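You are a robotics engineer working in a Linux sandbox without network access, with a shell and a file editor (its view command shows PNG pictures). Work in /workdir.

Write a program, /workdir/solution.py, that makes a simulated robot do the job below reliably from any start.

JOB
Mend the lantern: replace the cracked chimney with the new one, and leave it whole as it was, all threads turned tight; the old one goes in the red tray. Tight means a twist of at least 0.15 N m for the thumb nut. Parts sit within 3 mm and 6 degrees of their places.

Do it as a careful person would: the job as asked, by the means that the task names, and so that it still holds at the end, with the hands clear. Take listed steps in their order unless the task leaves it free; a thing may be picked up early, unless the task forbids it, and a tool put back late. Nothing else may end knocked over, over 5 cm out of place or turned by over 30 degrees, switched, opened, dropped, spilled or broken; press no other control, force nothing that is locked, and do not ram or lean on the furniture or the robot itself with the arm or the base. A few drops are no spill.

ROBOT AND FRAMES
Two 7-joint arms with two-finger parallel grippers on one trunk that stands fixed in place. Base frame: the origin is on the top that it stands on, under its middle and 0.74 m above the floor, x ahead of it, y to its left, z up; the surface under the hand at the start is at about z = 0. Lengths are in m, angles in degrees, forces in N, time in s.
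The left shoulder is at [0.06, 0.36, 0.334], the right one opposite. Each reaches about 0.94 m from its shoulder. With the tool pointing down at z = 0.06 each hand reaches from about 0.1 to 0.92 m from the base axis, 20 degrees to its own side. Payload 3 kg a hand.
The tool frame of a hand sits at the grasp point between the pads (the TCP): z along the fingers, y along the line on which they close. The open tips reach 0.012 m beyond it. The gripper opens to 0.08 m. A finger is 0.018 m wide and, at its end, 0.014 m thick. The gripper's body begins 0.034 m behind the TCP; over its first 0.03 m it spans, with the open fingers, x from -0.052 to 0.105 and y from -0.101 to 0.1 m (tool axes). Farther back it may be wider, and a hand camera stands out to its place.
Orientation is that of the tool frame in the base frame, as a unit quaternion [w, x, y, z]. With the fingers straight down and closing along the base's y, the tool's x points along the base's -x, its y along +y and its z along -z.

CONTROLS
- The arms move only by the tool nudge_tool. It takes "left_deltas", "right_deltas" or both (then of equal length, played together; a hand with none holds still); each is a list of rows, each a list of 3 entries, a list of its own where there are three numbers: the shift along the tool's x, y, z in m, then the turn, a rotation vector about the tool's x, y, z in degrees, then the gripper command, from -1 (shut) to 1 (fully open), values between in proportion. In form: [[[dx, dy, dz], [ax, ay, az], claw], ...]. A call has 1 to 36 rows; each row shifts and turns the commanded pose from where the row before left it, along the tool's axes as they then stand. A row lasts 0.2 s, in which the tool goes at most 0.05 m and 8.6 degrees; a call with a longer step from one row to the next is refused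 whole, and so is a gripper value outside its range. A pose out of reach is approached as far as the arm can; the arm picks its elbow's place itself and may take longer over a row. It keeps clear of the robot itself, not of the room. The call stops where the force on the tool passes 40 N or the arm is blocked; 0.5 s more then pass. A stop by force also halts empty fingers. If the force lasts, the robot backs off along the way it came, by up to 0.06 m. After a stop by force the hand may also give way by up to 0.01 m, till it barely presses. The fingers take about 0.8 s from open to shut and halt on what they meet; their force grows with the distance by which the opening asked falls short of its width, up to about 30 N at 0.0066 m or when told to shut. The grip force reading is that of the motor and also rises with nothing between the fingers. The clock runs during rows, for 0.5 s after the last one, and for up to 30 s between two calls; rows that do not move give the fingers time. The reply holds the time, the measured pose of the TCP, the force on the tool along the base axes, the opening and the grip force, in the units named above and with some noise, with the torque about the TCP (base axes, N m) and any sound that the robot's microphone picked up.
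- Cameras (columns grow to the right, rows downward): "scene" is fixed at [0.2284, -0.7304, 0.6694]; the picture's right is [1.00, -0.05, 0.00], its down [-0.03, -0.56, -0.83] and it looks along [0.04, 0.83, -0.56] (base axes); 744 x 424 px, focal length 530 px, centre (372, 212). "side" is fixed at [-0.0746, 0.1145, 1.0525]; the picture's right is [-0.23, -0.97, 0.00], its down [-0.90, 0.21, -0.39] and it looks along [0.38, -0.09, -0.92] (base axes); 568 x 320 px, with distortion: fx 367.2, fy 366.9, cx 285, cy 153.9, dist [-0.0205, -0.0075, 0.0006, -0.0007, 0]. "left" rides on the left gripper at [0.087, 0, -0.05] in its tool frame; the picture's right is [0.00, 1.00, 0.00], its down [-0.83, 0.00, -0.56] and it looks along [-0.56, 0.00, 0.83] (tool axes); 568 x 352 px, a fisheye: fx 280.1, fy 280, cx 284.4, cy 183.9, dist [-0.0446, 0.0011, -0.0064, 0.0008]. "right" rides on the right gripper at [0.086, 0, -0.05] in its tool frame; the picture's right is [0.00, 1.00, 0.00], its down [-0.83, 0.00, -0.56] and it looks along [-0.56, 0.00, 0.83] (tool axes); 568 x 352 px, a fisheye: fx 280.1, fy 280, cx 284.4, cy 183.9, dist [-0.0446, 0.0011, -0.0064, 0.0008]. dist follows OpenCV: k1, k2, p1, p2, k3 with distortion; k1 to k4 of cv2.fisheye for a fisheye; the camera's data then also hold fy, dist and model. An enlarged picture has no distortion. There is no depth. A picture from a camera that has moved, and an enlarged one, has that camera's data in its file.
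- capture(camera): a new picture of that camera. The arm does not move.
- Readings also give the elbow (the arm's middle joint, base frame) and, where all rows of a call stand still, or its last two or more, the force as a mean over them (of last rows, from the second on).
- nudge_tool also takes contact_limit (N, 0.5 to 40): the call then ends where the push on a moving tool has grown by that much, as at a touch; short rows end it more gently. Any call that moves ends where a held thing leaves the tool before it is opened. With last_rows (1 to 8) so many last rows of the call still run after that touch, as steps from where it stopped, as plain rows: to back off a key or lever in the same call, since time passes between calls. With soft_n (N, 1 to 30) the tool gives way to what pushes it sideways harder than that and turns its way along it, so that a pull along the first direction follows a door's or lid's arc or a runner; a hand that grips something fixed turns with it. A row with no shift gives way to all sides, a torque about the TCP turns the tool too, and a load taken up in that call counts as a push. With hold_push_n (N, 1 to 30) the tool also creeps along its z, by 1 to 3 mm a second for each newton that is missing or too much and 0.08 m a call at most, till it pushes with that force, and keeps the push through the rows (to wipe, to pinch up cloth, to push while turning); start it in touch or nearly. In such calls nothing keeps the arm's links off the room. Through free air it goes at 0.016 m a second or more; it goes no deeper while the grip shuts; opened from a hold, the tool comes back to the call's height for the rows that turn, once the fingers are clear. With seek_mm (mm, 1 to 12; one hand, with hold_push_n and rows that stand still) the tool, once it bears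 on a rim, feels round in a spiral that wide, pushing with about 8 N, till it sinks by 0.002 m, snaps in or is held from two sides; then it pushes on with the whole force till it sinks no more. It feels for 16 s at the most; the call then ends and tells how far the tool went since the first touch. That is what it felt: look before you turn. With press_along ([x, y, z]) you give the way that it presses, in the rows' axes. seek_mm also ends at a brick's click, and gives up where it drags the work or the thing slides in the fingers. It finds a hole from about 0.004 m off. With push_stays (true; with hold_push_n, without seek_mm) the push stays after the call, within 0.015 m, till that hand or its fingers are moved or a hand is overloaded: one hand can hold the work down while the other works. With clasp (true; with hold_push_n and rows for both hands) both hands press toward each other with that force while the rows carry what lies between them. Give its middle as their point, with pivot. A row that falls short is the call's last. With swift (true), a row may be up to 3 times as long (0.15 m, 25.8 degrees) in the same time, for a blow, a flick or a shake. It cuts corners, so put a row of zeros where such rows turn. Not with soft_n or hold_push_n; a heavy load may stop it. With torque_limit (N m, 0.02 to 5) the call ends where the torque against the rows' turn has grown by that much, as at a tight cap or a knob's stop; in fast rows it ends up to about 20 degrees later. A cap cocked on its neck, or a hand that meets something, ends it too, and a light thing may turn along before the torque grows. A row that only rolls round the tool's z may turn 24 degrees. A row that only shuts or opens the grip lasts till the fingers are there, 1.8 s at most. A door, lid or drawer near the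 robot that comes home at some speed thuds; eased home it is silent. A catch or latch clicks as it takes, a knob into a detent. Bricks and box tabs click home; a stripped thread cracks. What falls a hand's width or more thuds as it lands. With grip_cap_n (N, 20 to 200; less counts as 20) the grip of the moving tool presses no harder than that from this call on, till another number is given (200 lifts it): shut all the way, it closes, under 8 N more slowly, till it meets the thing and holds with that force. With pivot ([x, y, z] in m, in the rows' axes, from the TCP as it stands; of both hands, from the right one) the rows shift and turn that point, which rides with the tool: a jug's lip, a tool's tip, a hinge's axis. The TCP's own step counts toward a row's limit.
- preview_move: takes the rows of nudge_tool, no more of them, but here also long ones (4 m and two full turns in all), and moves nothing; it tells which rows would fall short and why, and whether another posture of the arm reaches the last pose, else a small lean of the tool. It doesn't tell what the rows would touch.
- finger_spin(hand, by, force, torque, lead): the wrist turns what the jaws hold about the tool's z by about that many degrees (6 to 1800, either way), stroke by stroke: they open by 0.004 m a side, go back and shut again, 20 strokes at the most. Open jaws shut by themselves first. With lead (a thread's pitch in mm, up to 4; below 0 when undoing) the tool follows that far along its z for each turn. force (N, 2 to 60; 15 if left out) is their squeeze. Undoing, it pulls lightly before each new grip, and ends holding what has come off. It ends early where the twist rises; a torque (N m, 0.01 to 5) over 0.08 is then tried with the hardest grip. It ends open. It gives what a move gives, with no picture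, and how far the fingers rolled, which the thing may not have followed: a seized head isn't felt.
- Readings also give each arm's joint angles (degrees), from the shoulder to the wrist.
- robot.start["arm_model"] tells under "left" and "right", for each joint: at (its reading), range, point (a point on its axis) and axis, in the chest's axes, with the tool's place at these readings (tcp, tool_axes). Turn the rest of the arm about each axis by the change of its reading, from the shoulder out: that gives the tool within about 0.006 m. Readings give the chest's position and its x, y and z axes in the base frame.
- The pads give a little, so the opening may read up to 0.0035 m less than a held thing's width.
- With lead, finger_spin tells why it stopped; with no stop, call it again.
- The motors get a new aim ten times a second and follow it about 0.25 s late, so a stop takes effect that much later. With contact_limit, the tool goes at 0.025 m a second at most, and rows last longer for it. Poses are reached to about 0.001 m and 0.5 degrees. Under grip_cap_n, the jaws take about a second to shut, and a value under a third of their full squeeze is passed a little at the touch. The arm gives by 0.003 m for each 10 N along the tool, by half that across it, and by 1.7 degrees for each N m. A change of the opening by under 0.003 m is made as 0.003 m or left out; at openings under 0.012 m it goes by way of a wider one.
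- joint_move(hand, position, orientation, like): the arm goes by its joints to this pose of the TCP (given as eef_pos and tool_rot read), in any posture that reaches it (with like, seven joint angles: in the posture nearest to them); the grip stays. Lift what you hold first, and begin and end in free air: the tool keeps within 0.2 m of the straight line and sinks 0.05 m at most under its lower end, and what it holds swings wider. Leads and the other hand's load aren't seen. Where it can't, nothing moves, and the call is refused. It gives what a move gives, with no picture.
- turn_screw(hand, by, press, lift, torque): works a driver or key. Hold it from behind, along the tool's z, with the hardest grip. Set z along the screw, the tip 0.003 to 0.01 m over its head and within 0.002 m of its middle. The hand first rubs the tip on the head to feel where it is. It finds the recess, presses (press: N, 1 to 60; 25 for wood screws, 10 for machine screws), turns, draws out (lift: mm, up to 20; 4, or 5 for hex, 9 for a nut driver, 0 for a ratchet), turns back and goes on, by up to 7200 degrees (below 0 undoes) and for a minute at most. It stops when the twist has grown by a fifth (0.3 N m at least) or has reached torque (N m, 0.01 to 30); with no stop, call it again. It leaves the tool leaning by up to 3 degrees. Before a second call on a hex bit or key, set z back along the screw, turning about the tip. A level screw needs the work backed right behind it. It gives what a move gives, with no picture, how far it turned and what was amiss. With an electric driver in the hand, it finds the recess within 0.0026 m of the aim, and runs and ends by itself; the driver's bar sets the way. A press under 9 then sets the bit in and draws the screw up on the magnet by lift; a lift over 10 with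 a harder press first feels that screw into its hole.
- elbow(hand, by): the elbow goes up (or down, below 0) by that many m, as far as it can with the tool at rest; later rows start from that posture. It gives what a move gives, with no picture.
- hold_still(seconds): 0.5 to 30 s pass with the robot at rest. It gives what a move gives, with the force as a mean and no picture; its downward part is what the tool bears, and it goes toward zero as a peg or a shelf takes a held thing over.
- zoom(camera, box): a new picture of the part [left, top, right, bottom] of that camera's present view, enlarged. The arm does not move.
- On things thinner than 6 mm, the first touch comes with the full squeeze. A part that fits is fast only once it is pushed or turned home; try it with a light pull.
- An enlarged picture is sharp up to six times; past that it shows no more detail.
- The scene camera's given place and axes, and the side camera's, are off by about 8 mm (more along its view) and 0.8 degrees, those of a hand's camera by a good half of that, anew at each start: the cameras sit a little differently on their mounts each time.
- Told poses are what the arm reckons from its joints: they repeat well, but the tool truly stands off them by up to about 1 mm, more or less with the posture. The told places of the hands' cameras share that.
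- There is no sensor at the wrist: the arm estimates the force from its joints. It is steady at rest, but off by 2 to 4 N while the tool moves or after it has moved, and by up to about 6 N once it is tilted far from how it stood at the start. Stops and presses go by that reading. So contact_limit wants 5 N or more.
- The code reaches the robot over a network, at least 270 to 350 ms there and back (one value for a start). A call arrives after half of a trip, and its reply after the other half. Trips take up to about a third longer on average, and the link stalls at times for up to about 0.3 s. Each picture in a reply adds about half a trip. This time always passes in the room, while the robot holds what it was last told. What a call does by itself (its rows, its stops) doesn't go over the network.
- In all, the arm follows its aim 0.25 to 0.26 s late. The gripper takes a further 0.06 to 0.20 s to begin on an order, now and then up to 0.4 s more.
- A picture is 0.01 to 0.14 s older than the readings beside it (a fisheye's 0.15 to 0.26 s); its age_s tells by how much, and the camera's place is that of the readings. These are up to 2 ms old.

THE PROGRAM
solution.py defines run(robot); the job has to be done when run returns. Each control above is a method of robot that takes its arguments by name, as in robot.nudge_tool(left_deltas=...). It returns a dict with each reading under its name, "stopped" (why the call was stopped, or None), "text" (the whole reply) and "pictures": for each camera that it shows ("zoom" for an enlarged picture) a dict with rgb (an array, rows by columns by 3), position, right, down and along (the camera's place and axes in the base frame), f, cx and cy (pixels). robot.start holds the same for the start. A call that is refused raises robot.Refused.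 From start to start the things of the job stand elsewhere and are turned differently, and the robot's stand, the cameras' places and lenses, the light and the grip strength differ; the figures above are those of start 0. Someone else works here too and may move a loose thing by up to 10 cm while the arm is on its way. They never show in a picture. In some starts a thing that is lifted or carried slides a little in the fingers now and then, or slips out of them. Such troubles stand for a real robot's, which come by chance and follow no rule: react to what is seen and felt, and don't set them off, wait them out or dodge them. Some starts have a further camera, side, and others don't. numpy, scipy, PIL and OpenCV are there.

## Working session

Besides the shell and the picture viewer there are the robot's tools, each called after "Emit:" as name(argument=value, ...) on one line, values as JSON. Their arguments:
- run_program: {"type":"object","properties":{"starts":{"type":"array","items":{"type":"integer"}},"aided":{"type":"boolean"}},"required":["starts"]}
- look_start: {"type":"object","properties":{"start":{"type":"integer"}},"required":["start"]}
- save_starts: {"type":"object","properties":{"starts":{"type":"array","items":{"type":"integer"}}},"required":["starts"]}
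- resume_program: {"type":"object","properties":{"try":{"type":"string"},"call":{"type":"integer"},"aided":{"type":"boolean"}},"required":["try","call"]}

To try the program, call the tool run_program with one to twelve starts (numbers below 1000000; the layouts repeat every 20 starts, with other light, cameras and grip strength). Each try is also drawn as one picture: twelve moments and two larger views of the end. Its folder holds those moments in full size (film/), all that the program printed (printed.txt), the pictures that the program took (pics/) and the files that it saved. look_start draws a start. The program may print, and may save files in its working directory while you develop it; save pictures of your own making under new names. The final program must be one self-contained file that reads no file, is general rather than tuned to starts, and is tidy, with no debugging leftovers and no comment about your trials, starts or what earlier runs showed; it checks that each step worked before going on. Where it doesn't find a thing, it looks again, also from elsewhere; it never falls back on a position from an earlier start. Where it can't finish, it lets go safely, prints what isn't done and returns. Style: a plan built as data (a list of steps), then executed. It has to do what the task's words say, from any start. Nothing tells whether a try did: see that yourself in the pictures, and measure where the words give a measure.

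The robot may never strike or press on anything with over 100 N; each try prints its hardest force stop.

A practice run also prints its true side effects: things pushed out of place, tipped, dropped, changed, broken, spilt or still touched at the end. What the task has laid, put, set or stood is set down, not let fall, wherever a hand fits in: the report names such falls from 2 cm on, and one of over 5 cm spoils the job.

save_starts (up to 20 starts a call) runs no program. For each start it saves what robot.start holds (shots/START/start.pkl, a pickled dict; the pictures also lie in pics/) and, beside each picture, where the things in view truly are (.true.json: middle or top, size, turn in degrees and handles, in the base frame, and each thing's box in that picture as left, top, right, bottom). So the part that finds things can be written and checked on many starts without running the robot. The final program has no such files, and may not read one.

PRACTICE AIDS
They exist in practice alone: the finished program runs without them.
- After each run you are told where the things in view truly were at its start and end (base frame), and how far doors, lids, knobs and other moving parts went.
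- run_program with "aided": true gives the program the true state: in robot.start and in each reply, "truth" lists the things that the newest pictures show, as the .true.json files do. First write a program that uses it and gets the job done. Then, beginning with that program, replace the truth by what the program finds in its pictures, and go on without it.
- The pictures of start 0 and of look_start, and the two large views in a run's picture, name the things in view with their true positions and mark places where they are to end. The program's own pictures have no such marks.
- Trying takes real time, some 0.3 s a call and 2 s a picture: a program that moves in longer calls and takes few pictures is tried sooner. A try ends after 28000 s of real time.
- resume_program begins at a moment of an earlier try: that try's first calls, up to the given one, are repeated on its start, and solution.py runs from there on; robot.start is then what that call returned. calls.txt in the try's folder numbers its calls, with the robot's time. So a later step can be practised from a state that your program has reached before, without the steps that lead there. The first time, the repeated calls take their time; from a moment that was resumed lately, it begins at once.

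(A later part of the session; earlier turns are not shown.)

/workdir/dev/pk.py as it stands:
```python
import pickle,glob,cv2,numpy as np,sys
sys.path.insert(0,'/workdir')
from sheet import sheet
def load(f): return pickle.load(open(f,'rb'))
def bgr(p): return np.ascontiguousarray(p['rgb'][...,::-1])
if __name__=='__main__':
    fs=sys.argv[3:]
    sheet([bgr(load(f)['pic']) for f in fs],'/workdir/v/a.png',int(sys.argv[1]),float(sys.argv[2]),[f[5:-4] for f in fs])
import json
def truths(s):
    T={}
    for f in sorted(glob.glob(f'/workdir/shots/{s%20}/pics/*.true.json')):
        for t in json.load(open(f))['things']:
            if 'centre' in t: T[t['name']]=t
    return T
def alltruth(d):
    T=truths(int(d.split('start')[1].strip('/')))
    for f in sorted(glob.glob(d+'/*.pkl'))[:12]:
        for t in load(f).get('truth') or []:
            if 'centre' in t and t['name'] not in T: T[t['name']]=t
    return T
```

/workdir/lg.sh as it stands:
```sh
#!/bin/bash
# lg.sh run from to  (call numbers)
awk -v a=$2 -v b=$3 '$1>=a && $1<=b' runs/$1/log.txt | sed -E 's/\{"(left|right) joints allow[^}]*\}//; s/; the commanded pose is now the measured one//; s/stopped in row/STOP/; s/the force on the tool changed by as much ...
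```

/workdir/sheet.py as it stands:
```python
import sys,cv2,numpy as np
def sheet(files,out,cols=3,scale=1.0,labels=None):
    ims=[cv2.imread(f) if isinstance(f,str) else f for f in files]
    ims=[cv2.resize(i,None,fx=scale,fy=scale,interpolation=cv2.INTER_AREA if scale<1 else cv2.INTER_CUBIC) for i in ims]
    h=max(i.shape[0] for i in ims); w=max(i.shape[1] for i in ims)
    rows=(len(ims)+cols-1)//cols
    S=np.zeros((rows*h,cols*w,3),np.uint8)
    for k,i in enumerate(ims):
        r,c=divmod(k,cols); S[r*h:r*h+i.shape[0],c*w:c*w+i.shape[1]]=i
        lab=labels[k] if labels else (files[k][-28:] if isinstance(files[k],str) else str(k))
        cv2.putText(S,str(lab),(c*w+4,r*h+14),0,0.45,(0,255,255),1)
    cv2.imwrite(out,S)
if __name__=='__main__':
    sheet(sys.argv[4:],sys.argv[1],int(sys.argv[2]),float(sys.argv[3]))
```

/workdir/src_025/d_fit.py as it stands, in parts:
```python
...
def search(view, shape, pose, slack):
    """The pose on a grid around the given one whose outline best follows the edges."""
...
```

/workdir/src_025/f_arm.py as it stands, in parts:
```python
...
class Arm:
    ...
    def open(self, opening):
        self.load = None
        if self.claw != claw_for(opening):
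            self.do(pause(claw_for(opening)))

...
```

```bash
cd /workdir && cat > dev/tight2.py <<'E'
import re,sys,glob; sys.path.insert(0,'/workdir/dev')
from pk import *
for d in sorted(glob.glob('/workdir/runs/'+sys.argv[1]+'*')):
    fits=[f for f in load(d+'/fits.pkl') if f.get('agreed') and f['shape']=='nut']
    byc={f['calls'][0]:f for f in fits}
    on=False; out=''; y0=None; last=None
    for l in open(d+'/log.txt'):
        if '=====' in l:
            on='tight' in l
            if on: out+='\n   '
            continue
        m=re.search(r' y([-\d.]+) ',l)
        if on and 'torque_limit' in l: out+=f" | {(last-float(m[1]))%360:.0f}{'T' if 'stopped' in l else ''}"
        if m: last=float(m[1])
        if on and 'AGREED' in l:
            f=byc[int(l.split()[0])]; out+=f" z{f['pose'][2]*1000:.1f}"+(f"@{f['truth'][3]:.0f}" if f['truth'] is not None else '')
    print(d[-7:],'\n'.join(x[:300] for x in out.split('\n')))
E
python3 dev/tight2.py 025; grep -h "torque_limit" runs/025_start40/log.txt | tail -1; grep -il "crack\(s\|ed\)* *[^ c]\|sound\|thud\|click" runs/025*/log.txt; grep -h -o "'sound[^}]*" runs/025*/log.txt | sort | uniq -c
```

```text
start40 
    | 89T z146.6@150 | 2T z146.4@149
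    z146.7@86 | 89 z146.4@-2 | 14T z146.7@-15 | 4T z146.6@-15
start41 
    | 90 z147.0@164 | 90 z146.9@74 | 90 z146.6@-16 | 14T z146.5@-28 | 5T z146.5@-28
    z146.8@-111 | 90 z146.7@160 | 90 z146.3@71 | 84T z146.0@-19 | 6T z146.4@-24
start42 
    | 90 z146.7@-45 | 90 z146.7@-134 | 90 z146.4@136 | 10T z146.5@117 | 90 z146.2@27 | 64T z145.8@-45 | 3T z146.1@-52
    z147.0@-174 | 90 z147.0@96 | 90 z146.9@7 | 87T z146.7@-84 | 2T z146.4@-86
start43 
    | 90 z146.9@5 | 90 z146.8@-85 | 90 z146.4@-175 | 10T z146.2@171 | 2T z146.3@171
    z146.8@90 | 89 z146.9@5 | 6T z146.8@-5 | 10T z147.2@-5 z147.3@-5 z147.4@-6 z147.2@-6 | 4T z147.5@-6 | 11T z147.3@-6 z147.4@-6 z147.5@-6 z147.5@-6 z147.6@-6 z147.7@-6 z147.5@-7 z147.4@-7 z147.5@-7 z147.7@-7 z147.6@-7 z147.5@-7 z147.5@-7 z147.5@-7 z147.5@-7 z147.5@-7 z147.5@-7 z147.4@-7 z147.7@-7
start44 
    | 90 z146.9@144 | 90 z146.4@55 | 90 z146.3@-35 | 8T z146.2@-50 | 20T z146.2@-58
    z147.0@58 | 90 z146.9@-32 | 9T z147.0@-47 | 16T z146.2@-50
start45 
    | 90 z146.7@81 | 90 z146.4@-9 | 90 z146.2@-99 | 4T z146.5@-101 | 6T z146.3@-102
    z146.9@-21 | 90 z147.3@-110 | 90 z146.8@161 | 90 z146.5@71 | 90 z146.1@-19 | 90 z146.0@-109 | 8T z146.2@-121 | 13T z146.0@-122
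start46 
    | 90 z147.0@66 | 90 z146.6@-24 | 88T z146.7@-119 | 5T z146.7@-123
    z146.8@69 | 14T z146.9@46 | 90 z146.7@-44 | 90 z146.6@-134 | 66T z146.4@157 | 3T z146.4@155
start47 
    | 90 z146.6@-1 | 90 z146.4@-91 | 90T z146.0@170 | 5T z146.1@164
    z147.2@-89 | 90 z146.9@-179 | 90 z146.7@91 | 90 z146.4@1 | 90 z146.1@-89 | 90 z146.1@-179 | 90 z145.9@-165 | 29T z146.1@172 | 11T z146.0@165
start48 
    | 90 z146.6@168 | 15T z146.5@152 | 1T z146.4@152
    z146.7@102 | 90 z146.3@13 | 42T z146.3@-37 | 90 z146.1@-128 | 90 z145.9@141 | 90 z145.6@50 | 33T z145.5@5 | 11T z145.6@-1
start49 
    | 85T z146.7@175 | 2T z146.7@174
    z147.3@99 z147.2@-77 | 90 z146.9@-165 | 6T z147.0@-175 | 10T z147.0@-175 z146.5@-175 | 13T z146.8@-175 | 11T z146.9@-174
start50 
    | 90 z147.1@-150 | 90 z146.9@120 | 90 z146.6@31 | 6T z146.4@23 | 10T z146.6@23
    z146.8@-117 | 90 z146.8@153 | 90 z146.5@63 | 4T z146.4@50 | 90 z146.5@-40 | 90 z145.9@-130 | 90 z145.9@153 | 5T z145.8@147 | 6T z146.1@146
start51 
    | 90 z146.9@42 | 90 z146.6@-48 | 90 z146.3@-137 | 2T z146.0@-145 | 10T z146.3@-146
    z146.9@136 | 90 z146.5@44 | 90 z146.5@-46 | 90 z146.3@-136 | 7T z146.1@-147 | 12T z146.2@-147
 545 1119.6 nudge r 30  {'torque_limit': 0.24} [204.6, 93.8, 162.5] y131.5 j7=-66.3 F [-0.3, 0.2, -1.1] Tz -0.62 gap 0.0229 42.8 stopped in row 3 (right hand): the torque grew by the amount asked; the commanded pose is now the measured one {"right joints allow a turn about the tool's z of": [210.0, -140.0]} 
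runs/025_start40/log.txt
runs/025_start41/log.txt
runs/025_start42/log.txt
runs/025_start43/log.txt
runs/025_start44/log.txt
runs/025_start45/log.txt
runs/025_start46/log.txt
runs/025_start47/log.txt
runs/025_start48/log.txt
runs/025_start49/log.txt
runs/025_start50/log.txt
runs/025_start51/log.txt
```

```bash
cd /workdir && sed -n '540,546p' runs/025_start40/calls.txt | cut -c1-250; cat runs/025*/log.txt | grep -o "{['\"][a-z ]*" | sed 's/left\|right/H/' | sort | uniq -c; for s in 48 50 46; do awk '/=====.*first thumb nut tight/{on=1} /=====.*see that/{on=0} on' runs/025_start$s/log.txt | grep -A2 torque_limit | grep -v FIT | grep -v '^--' | sed -E 's/\{"(left|right) joints.*//; s/stopped in row/STOP/; s/\((left|right) hand.*//; s/nudge //; s/\{.torque_limit.: 0.24\}/TL/; s/ +/ /g; s/j7=[-0-9.]+//' | cut -c1-130 | grep -v "gap 0.03"; echo; done
```

```text
540 1114.3 s nudge_tool
541 1114.7 s zoom
542 1116.5 s nudge_tool
543 1116.8 s zoom
544 1118.2 s nudge_tool
545 1119.6 s nudge_tool
546 1121.2 s nudge_tool
   4833 {"H joints allow a turn about the tool
      1 {'H hand out of reach
    438 {'contact
    798 {'grip
     24 {'pivot
    116 {'torque
 538 1124.3 r 30 TL [260.7, 106.2, 161.6] y29.3  F [2.7, 2.8, -0.5] Tz -0.14 gap 0.0226 37.2 
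 545 1135.8 r 30 TL [260.2, 106.6, 161.6] y77.6  F [1.3, 0.2, 1.7] Tz 0.01 gap 0.0226 37.3 STOP 16 
 546 1137.4 r 4 [260.3, 106.5, 161.5] y68.9  F [1.4, -1.3, 0.2] Tz -0.13 gap 0.0226 36.9 
 554 1152.5 r 30 TL [260.5, 106.2, 161.2] y29.4  F [2.7, -0.4, 0.2] Tz 0.01 gap 0.0228 36.9 
 561 1165.5 r 30 TL [260.8, 106.4, 161.1] y29.3  F [4.8, 1.7, 0.0] Tz -0.13 gap 0.0228 37.3 
 569 1179.4 r 30 TL [260.4, 106.2, 161.0] y29.5  F [3.9, 0.5, 0.3] Tz -0.02 gap 0.0228 36.9 
 577 1190.1 r 30 TL [259.6, 105.9, 160.3] y86.1  F [2.1, 0.1, 0.5] Tz -0.11 gap 0.0226 37.2 STOP 13 
 578 1191.7 r 4 [259.5, 105.9, 160.3] y77.7  F [2.3, -1.4, 0.7] Tz 0.22 gap 0.0226 36.7 
 587 1203.3 r 30 TL [259.4, 107.2, 160.1] y108.4  F [0.9, 0.3, 0.0] Tz -0.11 gap 0.0226 36.9 STOP 6 
 588 1204.9 r 4 [259.3, 107.7, 160.1] y100.4  F [1.5, 0.1, -0.2] Tz 0.42 gap 0.0226 37.2 

 558 1168.7 r 30 TL [313.5, 62.7, 161.8] y18.2  F [-5.6, 0.2, 1.2] Tz -0.12 gap 0.0228 33.2 
 566 1185.1 r 30 TL [313.7, 63.1, 161.8] y18.3  F [-5.6, -2.4, -0.1] Tz 0.03 gap 0.0228 32.8 
 573 1193.6 r 30 TL [314.6, 62.9, 161.7] y104.3  F [-1.5, -0.3, 0.1] Tz -0.01 gap 0.0228 33.6 STOP 3 
 574 1195.3 r 4 [314.6, 62.9, 161.7] y95.3  F [1.9, 1.2, -0.8] Tz -0.09 gap 0.0228 33.2 
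 583 1213.7 r 30 TL [314.0, 63.4, 161.1] y18.2  F [-6.0, 0.6, -1.4] Tz -0.06 gap 0.0231 33.0 
 590 1229.5 r 30 TL [314.3, 63.7, 161.4] y18.2  F [-3.5, -0.4, -1.1] Tz -0.05 gap 0.0231 33.2 
 598 1243.9 r 30 TL [315.0, 63.7, 161.1] y18.3  F [-2.9, 3.5, -1.7] Tz 0.12 gap 0.0228 33.2 
 607 1254.4 r 30 TL [315.5, 63.3, 160.7] y103.3  F [-2.5, -1.8, -0.1] Tz -0.2 gap 0.0228 33.0 STOP 3 
 608 1256.0 r 4 [315.4, 63.6, 160.7] y94.8  F [-0.9, -1.0, -1.9] Tz 0.12 gap 0.0231 33.2 
 616 1266.6 r 30 TL [315.9, 62.6, 160.3] y102.3  F [-2.3, -1.1, -0.5] Tz -0.11 gap 0.0228 32.6 STOP 3 
 617 1268.2 r 4 [315.6, 63.0, 160.4] y94.5  F [0.7, -1.9, 0.8] Tz 0.08 gap 0.0231 33.1 

 552 1142.2 r 30 TL [448.8, 126.4, 161.3] y-169.0  F [-0.2, 1.0, 1.1] Tz 0.12 gap 0.0227 37.5 STOP 6 
 553 1143.9 r 4 [448.8, 126.4, 161.3] y-178.1  F [0.1, -0.3, -0.4] Tz 0.17 gap 0.0227 38.3 
 560 1159.9 r 30 TL [448.8, 126.0, 161.4] y114.6  F [0.6, 0.8, 0.9] Tz 0.01 gap 0.0229 37.7 
 567 1174.0 r 30 TL [448.6, 126.3, 161.4] y114.7  F [0.8, 0.9, 1.7] Tz 0.16 gap 0.0228 37.7 
 574 1186.0 r 30 TL [449.0, 126.0, 161.5] y138.9  F [-0.4, 0.1, 3.4] Tz 0.04 gap 0.0228 38.5 STOP 23 
 575 1187.7 r 4 [448.7, 126.1, 161.5] y130.4  F [0.0, 2.4, 2.1] Tz 0.19 gap 0.0231 38.2 
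 583 1196.8 r 30 TL [449.0, 126.4, 161.2] y-157.7  F [0.6, 2.1, -1.1] Tz -0.13 gap 0.0227 37.7 STOP 3 
 584 1198.5 r 4 [448.9, 126.3, 161.2] y-165.7  F [0.1, -1.1, 1.4] Tz 0.39 gap 0.0228 38.3 
```

```bash
cd /workdir && awk '/=====.*first thumb nut tight/{on=1} /=====.*see that/{on=0} on' runs/025_start47/log.txt | tail -42 | sed -E 's/\{"(left|right) joints.*//; s/stopped in row/STOP/; s/\((left|right) hand.*//; s/nudge //; s/\{.torque_limit.: 0.24\}/TL/; s/ +/ /g; s/j7=[-0-9.]+//; s/, /,/g' | cut -c1-150
```

```text
 541 1149.9 r 1 d[0.0,0.0,0.0] [180.6,100.4,162.1] y46.2  F [-1.5,0.3,0.6] Tz 0.0 gap 0.0318 0.0 
 542 1150.9 r 1 d[0.0,0.0,0.0] [180.5,100.4,162.1] y46.2  F [-1.5,0.3,0.6] Tz 0.0 gap 0.0318 0.1 
 543 1150.9 FIT nut pic 190 q=0.96 [180.6,100.6,146.3,0.0,0.0,0.0] moved [-0.1,0.1,-0.1,0.0] err [-0.4,-0.4,0.3] 89 tilt 0.0
 544 1153.1 r 4 [180.4,100.7,162.1] y136.5  F [0.0,0.3,1.9] Tz -0.04 gap 0.0318 0.0 
 545 1153.1 FIT nut pic 191 q=0.92 [181.1,100.3,146.4,0.0,0.0,0.0] moved [0.4,-0.2,-0.1,0.0] err [0.1,-0.7,0.4] 89 tilt 0.0
 545 1153.1 AGREED [180.8,100.7,146.1,0.0,0.0,0.0] err [-0.2,-0.3,0.1] 89 tilt 0.0
 546 1154.9 r 1 d[0.0,0.0,0.0] {'grip_cap_n': 200} [180.2,100.6,162.0] y136.0  F [-0.1,0.3,2.0] Tz -0.02 gap 0.0228 34.1 
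 547 1162.9 r 30 TL [179.7,100.4,161.8] y46.1  F [-2.3,2.9,0.6] Tz -0.03 gap 0.0228 34.1 
 548 1164.7 r 1 d[0.0,0.0,0.0] [181.1,100.6,161.6] y46.0  F [-0.6,1.4,0.7] Tz -0.09 gap 0.0318 0.1 
 549 1165.7 r 1 d[0.0,0.0,0.0] [181.1,100.6,161.6] y46.0  F [-0.6,1.4,0.8] Tz -0.09 gap 0.0318 0.0 
 550 1165.7 FIT nut pic 192 q=0.94 [180.6,100.7,146.2,0.0,0.0,0.0] moved [-0.2,0.0,0.2,0.0] err [-0.4,-0.3,0.2] -1 tilt 0.0
 551 1167.8 r 4 [180.9,100.4,161.7] y136.5  F [-1.0,0.6,1.6] Tz 0.08 gap 0.0318 0.1 
 552 1167.8 FIT nut pic 193 q=0.90 [181.0,100.3,146.3,0.0,0.0,0.0] moved [0.2,-0.4,0.2,0.0] err [-0.0,-0.7,0.3] -1 tilt 0.0
 552 1167.8 AGREED [180.7,100.7,146.1,0.0,0.0,0.0] err [-0.3,-0.3,0.1] -1 tilt 0.0
 553 1169.8 r 1 d[0.0,0.0,0.0] {'grip_cap_n': 200} [180.9,100.4,161.8] y136.0  F [-1.8,-0.2,2.2] Tz 0.02 gap 0.0228 34.5 
 554 1177.1 r 30 TL [179.9,100.6,161.7] y45.8  F [-4.2,1.4,1.8] Tz 0.0 gap 0.0231 34.1 
 555 1178.3 r 1 d[0.0,0.0,0.0] [180.8,100.6,161.5] y46.3  F [-0.7,2.1,1.0] Tz 0.02 gap 0.0321 0.0 
 556 1179.3 r 1 d[0.0,0.0,0.0] [180.8,100.6,161.5] y46.3  F [-0.8,2.2,1.1] Tz 0.02 gap 0.0321 0.0 
 557 1179.3 FIT nut pic 194 q=0.93 [181.0,100.8,146.2,0.0,0.0,0.0] moved [0.3,0.1,0.1,0.0] err [-0.0,-0.2,0.2] -15 tilt 0.0
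 558 1181.5 r 4 [180.5,100.3,161.5] y136.4  F [0.1,0.4,0.3] Tz -0.16 gap 0.0321 0.1 
 559 1181.5 FIT nut pic 195 q=0.91 [181.5,100.3,146.2,0.0,0.0,0.0] moved [0.8,-0.4,0.1,0.0] err [0.5,-0.7,0.2] -15 tilt 0.0
 559 1181.5 AGREED [181.2,100.8,145.9,0.0,0.0,0.0] err [0.2,-0.2,-0.1] -15 tilt 0.0
 560 1183.0 r 1 d[0.4,0.3,-0.3] [181.1,101.1,161.4] y135.9  F [0.1,-0.1,0.1] Tz -0.07 gap 0.0321 0.1 
 561 1184.2 r 1 d[0.0,0.0,0.0] {'grip_cap_n': 200} [180.6,100.7,161.2] y135.9  F [-1.7,-1.8,0.3] Tz -0.04 gap 0.0231 34.2 
 562 1188.1 r 30 TL [180.5,100.4,161.1] y106.6  F [-1.1,1.9,1.1] Tz -0.22 gap 0.0231 34.1 STOP 11 
 563 1189.7 r 4 [180.4,100.2,161.1] y98.3  F [-0.3,2.7,0.6] Tz 0.0 gap 0.0228 33.8 
 564 1191.0 r 1 d[0.0,0.0,0.0] [180.4,100.2,161.1] y98.2  F [-0.7,1.6,0.7] Tz -0.02 gap 0.0318 0.1 
 565 1193.3 r 7 [181.0,100.2,161.2] y46.9  F [-0.1,1.0,2.1] Tz 0.1 gap 0.0318 0.1 
 566 1193.3 FIT nut pic 196 q=0.97 [181.0,100.9,146.1,0.0,0.0,0.0] moved [-0.2,0.1,0.1,0.0] err [-0.0,-0.1,0.1] 8 tilt 0.0
 567 1195.4 r 4 [180.4,100.3,161.7] y137.3  F [-0.7,1.3,0.2] Tz -0.11 gap 0.0318 0.0 
 568 1195.4 FIT nut pic 197 q=0.90 [181.0,100.6,146.1,0.0,0.0,0.0] moved [-0.2,-0.2,0.1,0.0] err [-0.0,-0.4,0.1] 8 tilt 0.0
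 568 1195.4 AGREED [180.9,100.8,146.1,0.0,0.0,0.0] err [-0.1,-0.2,0.1] 8 tilt 0.0
 569 1197.0 r 1 d[0.3,0.3,-0.4] [181.3,100.4,160.6] y136.8  F [-0.8,1.1,0.5] Tz -0.04 gap 0.0318 0.0 
 570 1198.2 r 1 d[0.0,0.0,0.0] {'grip_cap_n': 200} [181.0,100.5,160.8] y136.8  F [-1.4,0.7,2.1] Tz 0.01 gap 0.0231 34.5 
 571 1200.5 r 30 TL [180.8,100.4,160.8] y125.7  F [-2.0,0.9,1.0] Tz -0.12 gap 0.0228 33.6 STOP 5 
 572 1202.2 r 4 [180.6,100.5,160.8] y117.2  F [-1.3,1.4,0.1] Tz 0.28 gap 0.0228 34.2 
 573 1203.4 r 1 d[0.0,0.0,0.0] [180.7,100.5,160.8] y116.8  F [-2.1,0.3,0.0] Tz -0.05 gap 0.0318 0.0 
 574 1206.0 r 9 [180.6,100.5,160.4] y46.3  F [0.3,0.5,0.5] Tz 0.06 gap 0.0318 0.2 
 575 1206.0 FIT nut pic 198 q=0.95 [180.9,100.7,146.1,0.0,0.0,0.0] moved [0.0,-0.1,0.0,0.0] err [-0.1,-0.3,0.1] 15 tilt 0.0
 576 1208.2 r 4 [180.7,100.4,160.9] y136.9  F [-1.3,1.0,-0.1] Tz -0.07 gap 0.0318 0.1 
 577 1208.2 FIT nut pic 199 q=0.93 [181.2,100.5,146.1,0.0,0.0,0.0] moved [0.3,-0.2,0.1,0.0] err [0.2,-0.5,0.1] 15 tilt 0.0
 577 1208.2 AGREED [181.0,100.8,146.0,0.0,0.0,0.0] err [0.0,-0.2,-0.0] 15 tilt 0.0
```

```bash
cd /workdir && cat > dev/seq.py <<'E'
import re,sys,glob; sys.path.insert(0,'/workdir/dev')
from pk import *
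w=lambda a:(a+180)%360-180
for d in sorted(glob.glob('/workdir/runs/'+sys.argv[1]+'*')):
    fits=[f for f in load(d+'/fits.pkl') if f.get('agreed') and f['shape']=='nut' and f['truth'] is not None]
    for which in ('first','second'):
        s=[f for f in fits if which in f['step'] and not f['step'].startswith(('unscrew','lay'))]
        if not s: continue
        y=[f['truth'][3] for f in s]; n=sum(not f['step'].startswith('turn') for f in s)
        dd=[-(w(b-a+135)-135) for a,b in zip(y,y[1:])]
        print(d[-2:],which[0],f"y0={y[0]:.0f}",' '.join(f'{x:.0f}' for x in dd[:n-1]),'|',' '.join(f'{x:.0f}' for x in dd[n-1:n+9]),f'sum {sum(dd):.0f}')
E
python3 dev/seq.py 025
```

```text
40 f y0=-90 181 180 180 180 180 180 180 180 180 180 180 | 3 88 13 -0 sum 2085
40 s y0=78 181 180 181 180 181 181 181 181 183 182 182 | 95 1 sum 2089
41 f y0=-106 182 181 179 181 180 181 180 179 180 180 | 2 89 89 90 5 sum 2078
41 s y0=-105 180 181 180 180 180 181 180 180 179 180 | 90 90 90 12 -0 sum 2083
42 f y0=-164 180 180 181 181 180 181 181 182 180 181 | 3 90 89 91 2 sum 2082
42 s y0=-129 182 181 181 181 180 180 181 180 180 | 90 89 90 19 90 72 7 sum 2083
43 f y0=-85 181 181 180 181 180 180 180 180 180 180 181 | 1 85 10 -0 -0 1 -0 -0 -0 -0 sum 2082
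43 s y0=95 181 180 179 180 180 180 180 181 180 180 | 89 90 90 14 -0 sum 2084
44 f y0=-120 181 180 181 180 180 180 179 181 179 180 180 | 1 90 15 3 sum 2090
44 s y0=-121 182 180 181 180 180 181 180 180 181 180 | 90 89 90 15 8 sum 2097
45 f y0=161 181 180 181 180 181 180 180 180 180 | -1 89 89 90 90 90 12 1 sum 2083
45 s y0=175 180 180 180 181 180 181 180 181 181 180 | 90 90 90 2 1 sum 2077
46 f y0=77 181 182 181 182 181 181 181 181 181 180 | -3 23 90 90 69 2 sum 2082
46 s y0=158 181 181 180 181 180 180 180 180 180 180 | 89 90 95 4 sum 2081
47 f y0=89 181 180 180 179 180 180 180 180 180 | -2 90 90 90 90 90 -14 23 7 sum 2084
47 s y0=89 180 181 180 180 180 180 180 180 179 181 | 89 90 99 6 sum 2085
48 f y0=-74 180 180 179 180 180 180 180 180 180 | 5 89 50 91 91 91 45 6 sum 2087
48 s y0=79 181 180 181 179 181 179 181 180 180 179 180 | 90 16 -0 sum 2087
49 f y0=101 180 180 180 180 180 180 180 180 180 180 | 2 176 88 10 -0 -0 -0 -1 sum 2075
49 s y0=92 180 181 180 181 181 180 180 180 181 180 180 | 93 1 sum 2078
50 f y0=71 181 181 181 183 181 181 181 180 180 | -1 90 90 13 90 90 77 6 1 sum 2085
50 s y0=-57 181 181 180 181 180 180 180 180 180 180 | 90 90 89 8 -0 sum 2080
51 f y0=137 181 181 180 180 181 179 181 180 180 179 | -1 92 90 90 11 -0 sum 2084
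51 s y0=134 180 181 180 181 180 180 180 180 180 180 | 90 90 89 8 1 sum 2080
```

```bash
cd /workdir && cat > dev/unscrew.py <<'E'
import re,sys,glob; sys.path.insert(0,'/workdir/dev')
from pk import *
for d in sorted(glob.glob('/workdir/runs/'+sys.argv[1]+'*')):
    fits=[f for f in load(d+'/fits.pkl') if f.get('agreed') and f['shape']=='nut']
    for which in ('first','second'):
        s=[f for f in fits if f['step'].startswith('unscrew the '+which)]
        e=[f for f in fits if f['step'].startswith('turn the '+which)]
        if s: print(d[-2:],which[0],s[0]['hand'][0],len(s)-1,' '.join(f"{f['pose'][2]*1000-146:.1f}" for f in s[:2]+s[9:]),'| end',e and e[-1]['hand'][0],e and f"{e[-1]['pose'][2]*1000-146:.1f}")
E
python3 dev/unscrew.py 025; for s in 43 44 45 48 50 51; do echo == $s; grep -n -B0 "TROUBLE" runs/025_start$s/log.txt | cut -c1-130 | head -8; done
```

```text
40 f r 14 0.4 0.9 5.1 5.7 5.9 6.5 6.7 6.5 | end r 0.6
40 s l 13 0.4 0.8 4.5 5.3 5.7 6.4 6.1 | end l 0.4
41 f r 13 -0.2 0.6 4.6 5.0 5.7 5.7 5.8 | end r 0.4
41 s l 13 0.5 0.7 4.9 5.5 6.0 6.5 6.4 | end l 0.5
42 f r 13 -0.0 1.0 4.9 5.5 5.9 6.4 6.3 | end r 0.4
42 s l 13 -0.1 0.3 4.5 5.0 5.5 5.9 5.9 | end l 0.1
43 f r 14 0.5 1.3 5.5 5.7 6.0 6.7 6.8 6.8 | end r 1.7
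43 s l 13 0.1 0.9 4.9 5.1 6.1 6.3 6.4 | end l 0.3
44 f r 14 0.7 1.1 5.1 5.8 6.2 7.0 6.8 6.7 | end r 0.2
44 s l 14 0.2 1.2 4.8 5.3 5.7 6.5 6.3 6.2 | end l 0.2
45 f r 14 0.1 0.6 4.5 5.3 5.7 6.2 6.3 6.0 | end r 0.0
45 s l 14 0.1 0.7 4.9 5.2 5.6 6.4 6.2 6.2 | end l 0.3
46 f r 14 -0.1 1.2 4.8 5.2 5.5 6.0 6.2 5.9 | end r 0.4
46 s l 14 0.7 1.2 5.1 5.5 6.3 6.5 6.8 6.5 | end l 0.7
47 f r 13 -0.2 0.6 4.6 5.0 5.6 6.0 6.1 | end r -0.0
47 s l 13 -0.1 0.4 4.6 4.9 5.4 6.0 5.9 | end l 0.1
48 f r 14 -0.6 0.0 4.0 4.4 5.1 5.4 5.2 5.5 | end r -0.4
48 s l 13 0.3 1.3 5.1 5.7 6.2 6.6 6.6 | end l 0.4
49 f r 13 0.3 0.9 5.0 5.4 6.0 6.3 6.4 | end r 0.9
49 s l 13 0.6 1.1 5.1 5.9 6.3 6.7 6.6 | end l 0.7
50 f r 13 -0.5 0.2 4.2 4.9 5.5 5.7 5.7 | end r 0.1
50 s l 14 0.5 1.1 5.3 5.5 6.0 6.5 6.5 6.4 | end l 0.6
51 f r 13 0.4 1.1 4.9 5.4 5.8 6.3 6.3 | end r 0.2
51 s l 13 0.4 0.7 4.8 5.5 6.0 6.2 6.2 | end l 0.3
== 43
362: 300  642.0 TROUBLE the hood hangs askew
--
703: 588 1225.2 TROUBLE the first thumb nut binds above its seat
--
756: 632 1295.3 TROUBLE the first thumb nut binds above its seat
--
765: 637 1300.8 TROUBLE the first thumb nut is not seen there
--
== 44
345: 284  603.2 TROUBLE the left hand does not get to its place: out of reach
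== 45
404: 336  715.0 TROUBLE the first thumb nut is not seen where it should be
== 48
147: 121  243.7 TROUBLE the first thumb nut has left the fingers
--
412: 331  710.4 TROUBLE the first thumb nut is not seen where it should be
--
418: 333  713.3 TROUBLE the first thumb nut is not seen there
== 50
149: 124  243.9 TROUBLE the first thumb nut has left the fingers
--
514: 417  894.3 TROUBLE the second thumb nut is not seen where it should be
--
520: 419  897.2 TROUBLE the second thumb nut is not seen there
== 51
364: 303  661.2 TROUBLE the hood hangs askew
--
461: 391  837.2 TROUBLE the first thumb nut does not meet its stud
```

```bash
cd /workdir && ./lg.sh 025_start45 330 338 170 | grep -v "on_edge\|upturned"; echo; ./lg.sh 025_start48 326 335 170| grep -v "on_edge\|upturned"; echo; ./lg.sh 025_start50 413 420 170| grep -v "on_edge\|upturned"
```

```text
 330 693.0 l 11 [358.4,499.9,450.2] y-69.6 j7=-98.4 F [0.9,1.1,-1.3] Tz -0.07 gap 0.0241 0.1 
 331 697.0 r 12 [760.5,-361.3,300.5] y44.9 j7=-52.7 F [-1.5,1.8,-0.8] Tz -0.15 gap 0.0798 0.0 
 332 697.0 FIT nut pic 117 q=0.56 [758.3,-362.7,11.4,-71.1] moved [-1.8,-2.9,11.4,0.0] err [-0.7,-2.7,11.4] 17 tilt 0.0
 332 697.0 FIT nut pic 117 q=0.61 [759.3,-360.9,3.8,-71.1,-1.2,0.6] moved [-0.8,-1.0,3.8,0.0] err [0.3,-0.9,3.8] 17 tilt 0.0
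 333 702.1 r 1 d[0.0] [760.8,-360.5,300.3] y44.9 j7=-52.6 F [-1.7,2.0,-0.7] Tz -0.16 gap 0.0319 0.1 
 334 703.1 r 1 d[-1.8,-2.9,0.0] [759.2,-363.7,300.3] y44.9 j7=-52.9 F [-0.9,2.0,-1.3] Tz -0.12 gap 0.0319 0.1 
 335 715.0 r 28 cl9 [759.1,-362.9,24.5] y44.9 j7=-57.0 F [-0.4,2.0,0.8] Tz -0.01 gap 0.0319 0.1 
 336 715.0 FIT nut pic 118 q=0.08 [751.7,-366.2,13.3,-71.1] moved [-6.6,-3.5,1.9,0.0] err [-7.3,-6.2,13.3] 17 tilt 0.0
 336 715.0 TROUBLE the first thumb nut is not seen where it should be
 337 717.9 r 7 [758.9,-363.8,300.2] y44.9 j7=-52.7 F [-0.8,-0.1,-0.9] Tz -0.02 gap 0.0319 0.0 
 338 717.9 FIT nut pic 119 q=0.85 [760.2,-360.1,-1.3,-71.1] moved [2.0,2.7,-12.7,0.0] err [1.2,-0.1,-1.3] 17 tilt 0.0
 338 717.9 FIT nut pic 119 q=0.58 [757.8,-362.4,14.7,-71.1,2.2,7.9] moved [-0.5,0.3,3.4,0.0] err [-1.2,-2.4,14.7] 17 tilt 0.0

 326 689.4 FIT hood pic 120 q=0.82 [245.4,54.3,142.0,78.0,0.1,-0.2] moved [-0.7,0.2,-0.4,0.2] err [-0.6,-0.7,0.0] -0 tilt 0.0
 326 689.4 AGREED [245.9,54.2,142.7,77.8,-0.0,-0.4] err [-0.1,-0.8,0.7] -0 tilt 0.0
 326 689.4 ===== start the first thumb nut on its stud
 327 694.1 l 16 [359.3,499.9,451.3] y-69.8 j7=-94.3 F [-0.9,0.7,0.3] Tz -0.1 gap 0.024 0.0 
 328 696.5 r 8 [613.3,-379.9,301.3] y42.8 j7=-45.3 F [0.0,0.5,-1.2] Tz -0.08 gap 0.0316 0.0 
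 329 696.5 FIT nut pic 121 q=0.96 [612.4,-378.1,-2.5,7.7] moved [0.3,-0.1,-2.5,0.0] err [1.4,0.9,-2.5] -77 tilt 0.0
 329 696.5 FIT nut pic 121 q=0.95 [612.2,-378.3,-2.0,7.7,0.3,-0.3] moved [0.1,-0.3,-2.0,0.0] err [1.2,0.7,-2.0] -77 tilt 0.0
 330 710.4 r 29 cl9 [612.1,-379.5,14.7] y42.9 j7=-54.1 F [0.9,0.9,-1.2] Tz -0.08 gap 0.0316 0.0 
 331 710.4 FIT nut pic 122 q=0.10 [606.6,-376.6,2.2,7.7] moved [-5.8,1.5,2.2,0.0] err [-56.4,13.4,2.2] -83 tilt 0.0
 331 710.4 TROUBLE the first thumb nut is not seen where it should be
 332 713.3 r 8 [612.0,-379.5,302.0] y42.9 j7=-45.4 F [1.9,-0.8,0.5] Tz -0.02 gap 0.0316 0.0 
 333 713.3 FIT nut pic 123 q=0.00 [624.7,-382.0,-2.1,7.7] moved [12.3,-3.9,-2.1,0.0] err [-38.3,8.0,-2.1] -83 tilt 0.0
 333 713.3 FIT nut pic 123 q=0.00 [604.6,-390.4,3.7,7.7,23.3,-12.7] moved [-7.8,-12.3,3.7,0.0] err [-58.4,-0.4,3.7] -83 tilt 0.0
 333 713.3 TROUBLE the first thumb nut is not seen there
 334 716.0 r 2 [612.7,-379.9,369.6] y42.9 j7=-44.8 F [0.7,-0.2,-2.1] Tz -0.07 gap 0.0316 0.1 
 335 716.0 SCAN NUT [124] [662.4,-390.6]:0.83 [422.4,-265.6]:0.53 [437.4,-198.1]:0.48
 335 716.0 SCAN NUT [124] [472.4,-270.6,146.0,0.0]:0.70 [619.9,-408.1,146.0,0.0]:0.65 [569.9,-255.6,146.0,0.0]:0.55

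 413 879.4 l 5 [442.4,411.4,304.2] y-37.3 j7=-41.9 F [-0.9,0.2,-0.4] Tz -0.01 gap 0.0238 0.1 
 414 879.4 FIT nut pic 149 q=0.97 [442.0,410.9,-1.7,125.3] moved [0.1,-0.2,-1.7,0.0] err [1.0,-1.1,-1.7] -63 tilt 0.0
 414 879.4 FIT nut pic 149 q=0.87 [441.9,411.0,-2.0,125.3,-1.0,0.3] moved [-0.0,-0.1,-2.0,0.0] err [0.9,-1.0,-2.0] -63 tilt 0.0
 415 881.9 l 1 d[0.0] [442.5,411.5,304.1] y-37.3 j7=-41.9 F [-0.3,0.4,-0.5] Tz 0.03 gap 0.032 0.0 
 416 894.3 l 29 cl9 [444.5,412.1,17.4] y-37.2 j7=-51.5 F [0.1,-0.9,-0.1] Tz 0.01 gap 0.032 0.1 
 417 894.3 FIT nut pic 150 q=0.12 [439.7,411.7,-0.3,125.3] moved [-2.2,0.8,-0.3,0.0] err [64.7,38.7,-0.3] -81 tilt 0.0
 417 894.3 TROUBLE the second thumb nut is not seen where it should be
 418 897.2 l 8 [441.9,411.4,303.8] y-37.3 j7=-41.6 F [0.2,1.2,-0.7] Tz 0.04 gap 0.032 0.0 
 419 897.2 FIT nut pic 151 q=0.01 [436.4,419.9,4.3,125.3] moved [-5.6,9.0,4.3,0.0] err [61.4,46.9,4.3] -81 tilt 0.0
 419 897.2 FIT nut pic 151 q=0.01 [437.0,420.2,-10.8,125.3,-24.7,-0.8] moved [-5.0,9.3,-10.8,0.0] err [62.0,47.2,-10.8] -81 tilt 0.0
 419 897.2 TROUBLE the second thumb nut is not seen there
 420 899.8 l 2 [442.2,411.5,372.3] y-37.3 j7=-41.5 F [-0.7,0.2,-1.0] Tz -0.05 gap 0.032 0.1 
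```

```bash
cd /workdir && ./lg.sh 025_start51 362 392 150 | grep -v "on_edge\|upturned"; echo; ./lg.sh 025_start44 281 288 170; echo;  ./lg.sh 025_start43 286 300 150 | grep FIT;  ./lg.sh 025_start51 289 303 150 | grep FIT
```

```text
 362 807.7 r 2 cl9 [211.8,21.8,168.9] y180.0 j7=-119.0 F [1.5,-0.9,1.8] Tz 0.13 gap 0.0229 27.6 
 363 808.8 r 1 d[1.8,0.9,1.8] [214.0,22.9,170.8] y180.0 j7=-119.2 F [0.4,-1.3,-0.2] Tz -0.02 gap 0.0229 28.0 
 364 810.4 r 6 cl5 [214.0,22.5,166.8] y-180.0 j7=-118.6 F [1.0,-1.5,1.9] Tz -0.05 gap 0.0229 28.0 STOP 4 (right hand): touch; the commanded pose now l
 365 810.4 FIT nut pic 127 q=0.91 [213.0,23.6,152.1,88.3,0.4,0.1] moved [-1.5,-0.0,-0.9,0.0] err [0.0,0.6,0.1] 43 tilt 0.0
 366 812.0 r 1 d[0.0,0.0,6.0] [214.7,23.2,173.1] y180.0 j7=-119.4 F [0.8,-1.0,-0.4] Tz -0.14 gap 0.0229 28.5 
 367 812.0 FIT nut pic 128 q=0.90 [214.3,23.7,158.5,88.3,0.3,-0.0] moved [0.5,-0.7] err [0.3,0.7,0.5] 43 tilt 0.0
 368 813.6 r 1 d[0.6,0.8,-0.0] [214.2,23.9,172.3] y180.0 j7=-119.2 F [1.2,-1.3,0.3] Tz -0.12 gap 0.0229 28.3 
 369 814.7 r 1 d[0.0,-0.0,-1.2] cl9 [215.2,23.9,171.2] y180.0 j7=-119.0 F [0.2,-1.3,0.6] Tz -0.09 gap 0.0229 28.0 
 370 815.8 r 1 d[-0.4,-0.3,0.3] [214.4,23.6,172.0] y180.0 j7=-119.1 F [0.5,-0.7,0.3] Tz -0.08 gap 0.0229 27.9 
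 371 817.3 r 6 cl5 [213.3,23.4,168.0] y-180.0 j7=-118.8 F [-2.8,2.5,0.1] Tz -0.01 gap 0.0229 28.6 STOP 4 (right hand): touch; the commanded pose now l
 372 817.3 FIT nut pic 129 q=0.91 [213.2,24.4,153.8,88.3,0.3,0.1] moved [0.3,0.6,0.4,0.0] err [0.2,1.4,-0.2] 43 tilt 0.0
 373 819.0 r 1 d[0.0,0.0,6.0] [214.6,23.5,174.8] y180.0 j7=-119.5 F [-0.1,0.0,-0.3] Tz -0.05 gap 0.0229 28.0 
 374 819.0 FIT nut pic 130 q=0.93 [214.8,24.5,160.0,88.3,0.3,-0.0] moved [0.3,-0.0,-0.6,0.0] err [-0.2,0.5,-0.0] 43 tilt 0.0
 375 820.6 r 1 d[0.7,-0.6,0.0] [215.0,22.5,174.2] y180.0 j7=-119.6 F [-0.2,0.2,0.2] Tz -0.03 gap 0.0229 28.1 
 376 821.7 r 1 d[0.0,-0.0,-2.2] cl9 [214.9,22.7,172.4] y180.0 j7=-119.3 F [-0.3,-0.1,1.8] Tz -0.02 gap 0.0229 28.2 
 377 822.8 r 1 d[-0.6,0.1,-0.4] [214.9,22.7,172.4] y180.0 j7=-119.3 F [-0.2,-0.3,1.9] Tz 0.0 gap 0.0229 28.0 
 378 823.9 r 1 d[-0.6,0.1,-0.4] [213.8,22.5,171.0] y180.0 j7=-119.2 F [0.3,0.2,1.9] Tz 0.02 gap 0.0229 28.4 
 379 825.5 r 5 cl5 [213.3,23.3,166.7] y180.0 j7=-118.9 F [0.3,0.1,3.1] Tz 0.07 gap 0.0229 28.0 STOP 4 (right hand): touch; the commanded pose now lies
 380 825.5 FIT nut pic 131 q=0.90 [212.6,24.5,152.2,88.3,-0.0,0.2] moved [-0.8,0.0,0.4,0.0] err [-0.4,1.5,0.2] 43 tilt 0.0
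 381 827.2 r 1 d[0.0,-0.0,6.0] [214.4,23.4,173.3] y180.0 j7=-119.4 F [-0.3,-1.1,0.1] Tz 0.03 gap 0.0229 28.3 
 382 827.2 FIT nut pic 132 q=0.89 [213.3,24.2,158.3,88.3,0.3,-0.0] moved [-0.5,-0.2,-0.5,0.0] err [0.3,1.2,0.3] 42 tilt 0.0
 383 828.8 r 1 d[1.9,-0.3,-0.0] [216.1,22.8,173.0] y-180.0 j7=-119.6 F [-1.2,-1.3,0.3] Tz 0.02 gap 0.0229 27.9 
 384 829.9 r 1 d[-0.0,0.0,-0.7] cl9 [215.9,22.8,173.0] y-180.0 j7=-119.6 F [-1.0,-1.5,0.3] Tz 0.01 gap 0.0229 27.5 
 385 830.9 r 1 d[-0.4,0.1,-0.6] [215.9,22.7,171.8] y-180.0 j7=-119.4 F [-0.8,-0.9,0.7] Tz 0.03 gap 0.0229 28.7 
 386 832.0 r 1 d[-0.4,0.2,0.1] [215.0,22.4,171.6] y-180.0 j7=-119.4 F [-0.1,-0.5,0.8] Tz 0.04 gap 0.0229 28.3 
 387 833.0 r 1 d[0.2,0.4,0.2] [214.8,23.5,172.9] y-180.0 j7=-119.3 F [-0.2,-0.9,0.3] Tz 0.04 gap 0.0229 27.4 
 388 834.0 r 1 d[0.3,-0.3,-0.5] [215.4,23.2,171.7] y-180.0 j7=-119.3 F [-0.2,0.0,0.4] Tz 0.03 gap 0.0229 27.9 
 389 835.6 r 5 cl5 [215.3,23.2,167.7] y-180.0 j7=-118.7 F [-0.4,-1.1,2.0] Tz 0.06 gap 0.0229 28.0 STOP 4 (right hand): touch; the commanded pose now l
 390 835.6 FIT nut pic 133 q=0.91 [215.3,24.1,153.3,88.3,0.3,0.1] moved [1.1,0.1,0.6,0.0] err [0.3,1.1,0.3] 43 tilt 0.0
 391 837.2 r 1 d[0.0,0.0,6.0] [215.4,22.9,173.6] y-180.0 j7=-119.6 F [0.0,-0.8,-1.4] Tz 0.02 gap 0.0229 28.0 
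 391 837.2 TROUBLE the first thumb nut does not meet its stud
 392 839.5 r 7 [215.0,22.2,301.8] y-180.0 j7=-125.4 F [0.5,-1.1,-0.5] Tz 0.05 gap 0.0229 28.6 
 392 839.5 SPOT right 56 [500.0,-320.0,0.0] 50

 281 591.8 FIT top_rim pic 102 q=0.96 [308.2,-206.1,6.1,0.0] moved [3.2,3.9,1.1,0.0] err [0.2,0.9,1.1] -88 tilt 0.0
 282 593.8 l 1 d[0.0] [308.5,-209.6,305.6] y-111.5 j7=-37.5 F [-1.3,4.3,0.0] Tz 0.18 gap 0.0796 0.0 
 283 594.8 l 1 d[3.3,3.9,0.0] [312.0,-205.9,306.7] y-111.0 j7=-37.6 F [-2.9,2.5,-0.6] Tz 0.19 gap 0.0796 0.1 
 284 603.2 l 19 cl9 [311.8,-207.1,118.8] y-111.0 j7=-29.5 F [-2.0,2.7,0.4] Tz 0.23 gap 0.0796 0.1 
 284 603.2 TROUBLE the left hand does not get to its place: out of reach
 285 605.0 l 5 [311.4,-205.6,306.5] y-111.0 j7=-37.6 F [-2.9,0.6,-1.5] Tz -0.05 gap 0.0796 0.1 
 286 609.8 l 19 [359.1,502.1,449.1] y-69.8 j7=-83.8 F [-2.1,1.1,0.2] Tz 0.0 gap 0.0796 0.1 
 287 613.7 r 15 [306.8,40.0,301.9] y60.5 j7=-10.9 F [-0.7,0.7,-0.5] Tz -0.01 gap 0.0799 0.0 
 288 613.7 FIT foot pic 103 q=0.72 [307.3,40.3,0.2,60.2] moved [0.0,0.5,0.2,-0.1] err [0.3,1.3,0.2] 0 tilt 0.0

 288 616.6 FIT hood pic 108 q=0.64 [670.1,-371.0,0.3,28.7] moved [-1.2,-0.6,0.2,-0.1] err [-0.9,-1.0,0.3] -0 tilt 0.0
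 295 634.7 FIT studs pic 109 q=0.88 [327.4,21.9,147.0,93.2] moved [0.5,-0.4,1.0,-0.3] err [-0.6,-2.1,1.0] 0 tilt 0.0
 299 642.0 FIT studs pic 110 q=0.89 [327.6,22.1,147.9,93.4] moved [0.7,-0.2,1.9,-0.2] err [-0.4,-1.9,1.9] 0 tilt 0.0
 300 642.0 FIT hood pic 111 q=0.48 [401.1,25.8,235.6,94.4,3.3,0.8] moved [-0.4,-1.1,-1.3,0.9] err [-0.9,-2.2,-1.4] 0 tilt 0.0
 289 630.4 FIT hood pic 105 q=0.90 [461.0,470.5,-0.2,-119.9,0.1,-0.1] moved [0.5,0.2,-0.6,-0.1] err [0.0,1.5,-0.2] 0 tilt 0.0
 291 641.5 FIT hood pic 106 q=0.66 [461.1,469.4,0.5,-119.9] moved [0.0,-0.9,0.5,0.1] err [0.1,0.4,0.5] 0 tilt 0.0
 299 657.2 FIT studs pic 107 q=0.90 [252.5,-15.7,147.3,134.7] moved [-0.6,1.2,1.3,-0.2] err [-0.5,1.3,1.3] -0 tilt 0.0
 302 661.2 FIT studs pic 108 q=0.96 [253.2,-16.3,147.1,134.9] moved [0.0,0.7,1.1,0.1] err [0.2,0.7,1.1] -0 tilt 0.0
 303 661.2 FIT hood pic 109 q=0.50 [202.6,-70.2,232.3,135.8,-3.0,-0.7] moved [-0.3,1.9,-1.5,1.0] err [-0.4,1.8,-0.7] 1 tilt 1.0
```

```bash
cd /workdir && ./lg.sh 025_start51 352 362 150 | grep -v "on_edge\|upturned"; cat > dev/studs.py <<'E'
import re,sys,glob; sys.path.insert(0,'/workdir/dev')
from pk import *
for d in sorted(glob.glob('/workdir/runs/'+sys.argv[1]+'*')):
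    fits=[f for f in load(d+'/fits.pkl') if 'pose' in f and f['step'].startswith('start')]
    for i,f in enumerate(fits):
        if f['shape']=='stud' and f.get('agreed'):
            rest=[]
            for g in fits[i+1:]:
                if g['shape']!='nut' or g['step']!=f['step']: break
                rest.append(g)
                if g.get('agreed'): break
            rel=lambda g:'(%.1f %.1f %.1f)'%tuple((g['pose'][:3]-f['pose'][:3])*1000-[0,0,6])
            print(d[-2:],f['hand'][0],f"z{f['pose'][2]*1000:.1f}",' '.join(rel(g) for g in [g for g in rest if g['by'].startswith('sight_load')][1::2]),'->',rel(rest[-1]) if rest[-1].get('agreed') else '')
E
python3 dev/studs.py 025
```

```text
 352 792.9 r 27 [252.3,-15.9,300.2] y135.2 j7=-89.0 F [0.8,-1.7,0.3] Tz 0.04 gap 0.0229 28.3 
 353 792.9 FIT hood pic 122 q=0.90 [253.5,-15.5,141.9,134.5,-0.0,0.2] moved [0.1,0.5,-0.1,-0.4] err [-0.5,1.5,-0.1] -1 tilt 0.0
 354 792.9 FIT nut pic 123 q=0.87 [253.1,-15.9,286.0,43.6,0.5,-0.1] moved [0.5,-0.2,0.5,0.0] err [0.1,1.1,0.0] 43 tilt 0.0
 355 796.2 r 6 [213.9,24.4,299.8] y90.1 j7=-42.0 F [1.1,-2.1,1.2] Tz 0.06 gap 0.0229 27.9 
 356 801.6 r 12 cl9 [213.3,24.0,187.4] y90.1 j7=-36.8 F [0.4,-0.6,2.7] Tz 0.02 gap 0.0229 28.1 
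 357 801.6 FIT stud pic 124 q=0.90 [214.1,25.0,144.8,0.0] moved [-0.3,0.5,-1.2,0.0] err [0.7,2.4,-1.2] 45 tilt 0.0
 358 803.8 r 4 [213.2,23.6,187.0] y179.4 j7=-120.4 F [1.0,-0.5,2.1] Tz 0.04 gap 0.0229 27.6 
 359 803.8 FIT stud pic 125 q=1.00 [212.9,23.8,144.7,0.0] moved [-1.6,-0.8,-1.3,0.0] err [-0.5,1.2,-1.3] 45 tilt 0.0
 359 803.8 AGREED [214.1,23.8,146.0,0.0] err [0.7,1.2,-0.0] 45 tilt 0.0
 360 803.8 FIT nut pic 126 q=0.90 [213.8,24.8,173.3,87.8,0.3,-0.0] moved [0.1,0.6,0.4,0.0] err [-0.2,0.8,0.3] 42 tilt 0.0
 361 806.0 r 1 d[-0.9,-2.0,0.0] [212.4,21.8,187.5] y180.0 j7=-121.2 F [0.7,0.2,1.0] Tz 0.05 gap 0.0229 28.0 
 362 807.7 r 2 cl9 [211.8,21.8,168.9] y180.0 j7=-119.0 F [1.5,-0.9,1.8] Tz 0.13 gap 0.0229 27.6 
40 r z146.8 (-0.6 0.5 -0.5) -> (-0.3 0.2 -0.4)
40 l z146.3 (-0.1 -0.2 -0.0) -> (-0.3 -0.2 -0.1)
41 r z145.7 (-0.3 -0.1 0.4) -> (-0.3 0.2 0.1)
41 l z146.2 (-0.5 0.1 0.3) -> (-0.3 0.0 -0.1)
42 r z145.8 (-0.2 0.8 0.6) -> (-0.6 0.2 0.5)
42 l z145.5 (-0.3 0.0 0.6) -> (0.0 0.3 0.3)
43 r z146.5 (-0.1 0.0 0.2) -> (-0.2 0.1 0.0)
43 l z146.5 (0.2 -0.4 -0.5) -> (-0.3 0.1 -0.3)
44 r z147.0 (-0.6 1.1 -0.4) (-0.0 0.7 -0.2) -> (0.1 0.7 -0.6)
44 l z146.0 (0.0 0.2 0.2) -> (0.2 -0.2 -0.1)
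45 r z145.7 (-0.0 -0.3 0.1) -> (0.3 0.0 0.4)
45 l z146.0 (-0.4 0.1 0.2) -> (-0.6 0.0 0.3)
46 r z145.9 (-0.3 0.2 -0.0) -> (-0.1 0.4 -0.1)
46 l z146.5 (0.0 0.2 -0.2) -> (0.2 -0.0 -0.1)
47 r z145.6 (-0.5 0.5 0.2) -> (-0.4 0.1 -0.1)
47 l z146.1 (-0.8 -0.5 0.3) -> (-1.3 -0.4 -0.2)
48 r z145.3 (0.0 -0.2 0.3) -> (0.0 -0.1 -0.1)
48 l z146.4 (0.1 -0.3 0.2) -> (-0.1 -0.2 -0.2)
49 r z146.1 (0.6 -0.1 0.3) -> (0.4 -0.1 0.2)
49 l z146.2 (0.1 0.1 0.5) -> (-0.0 0.1 0.2)
50 r z145.7 (0.3 -0.1 0.4) -> (0.0 -0.3 0.0)
50 l z146.2 (0.1 -0.4 0.2) -> (0.0 -0.1 0.1)
51 r z146.0 (-1.1 -0.2 0.2) (-0.9 0.6 1.8) (-1.5 0.6 0.3) (1.2 0.2 1.3) -> 
51 r z146.3 (-0.3 0.0 -0.3) -> (0.0 -0.0 -0.3)
51 l z146.3 (0.1 -0.0 0.1) -> (0.0 0.0 0.1)
```

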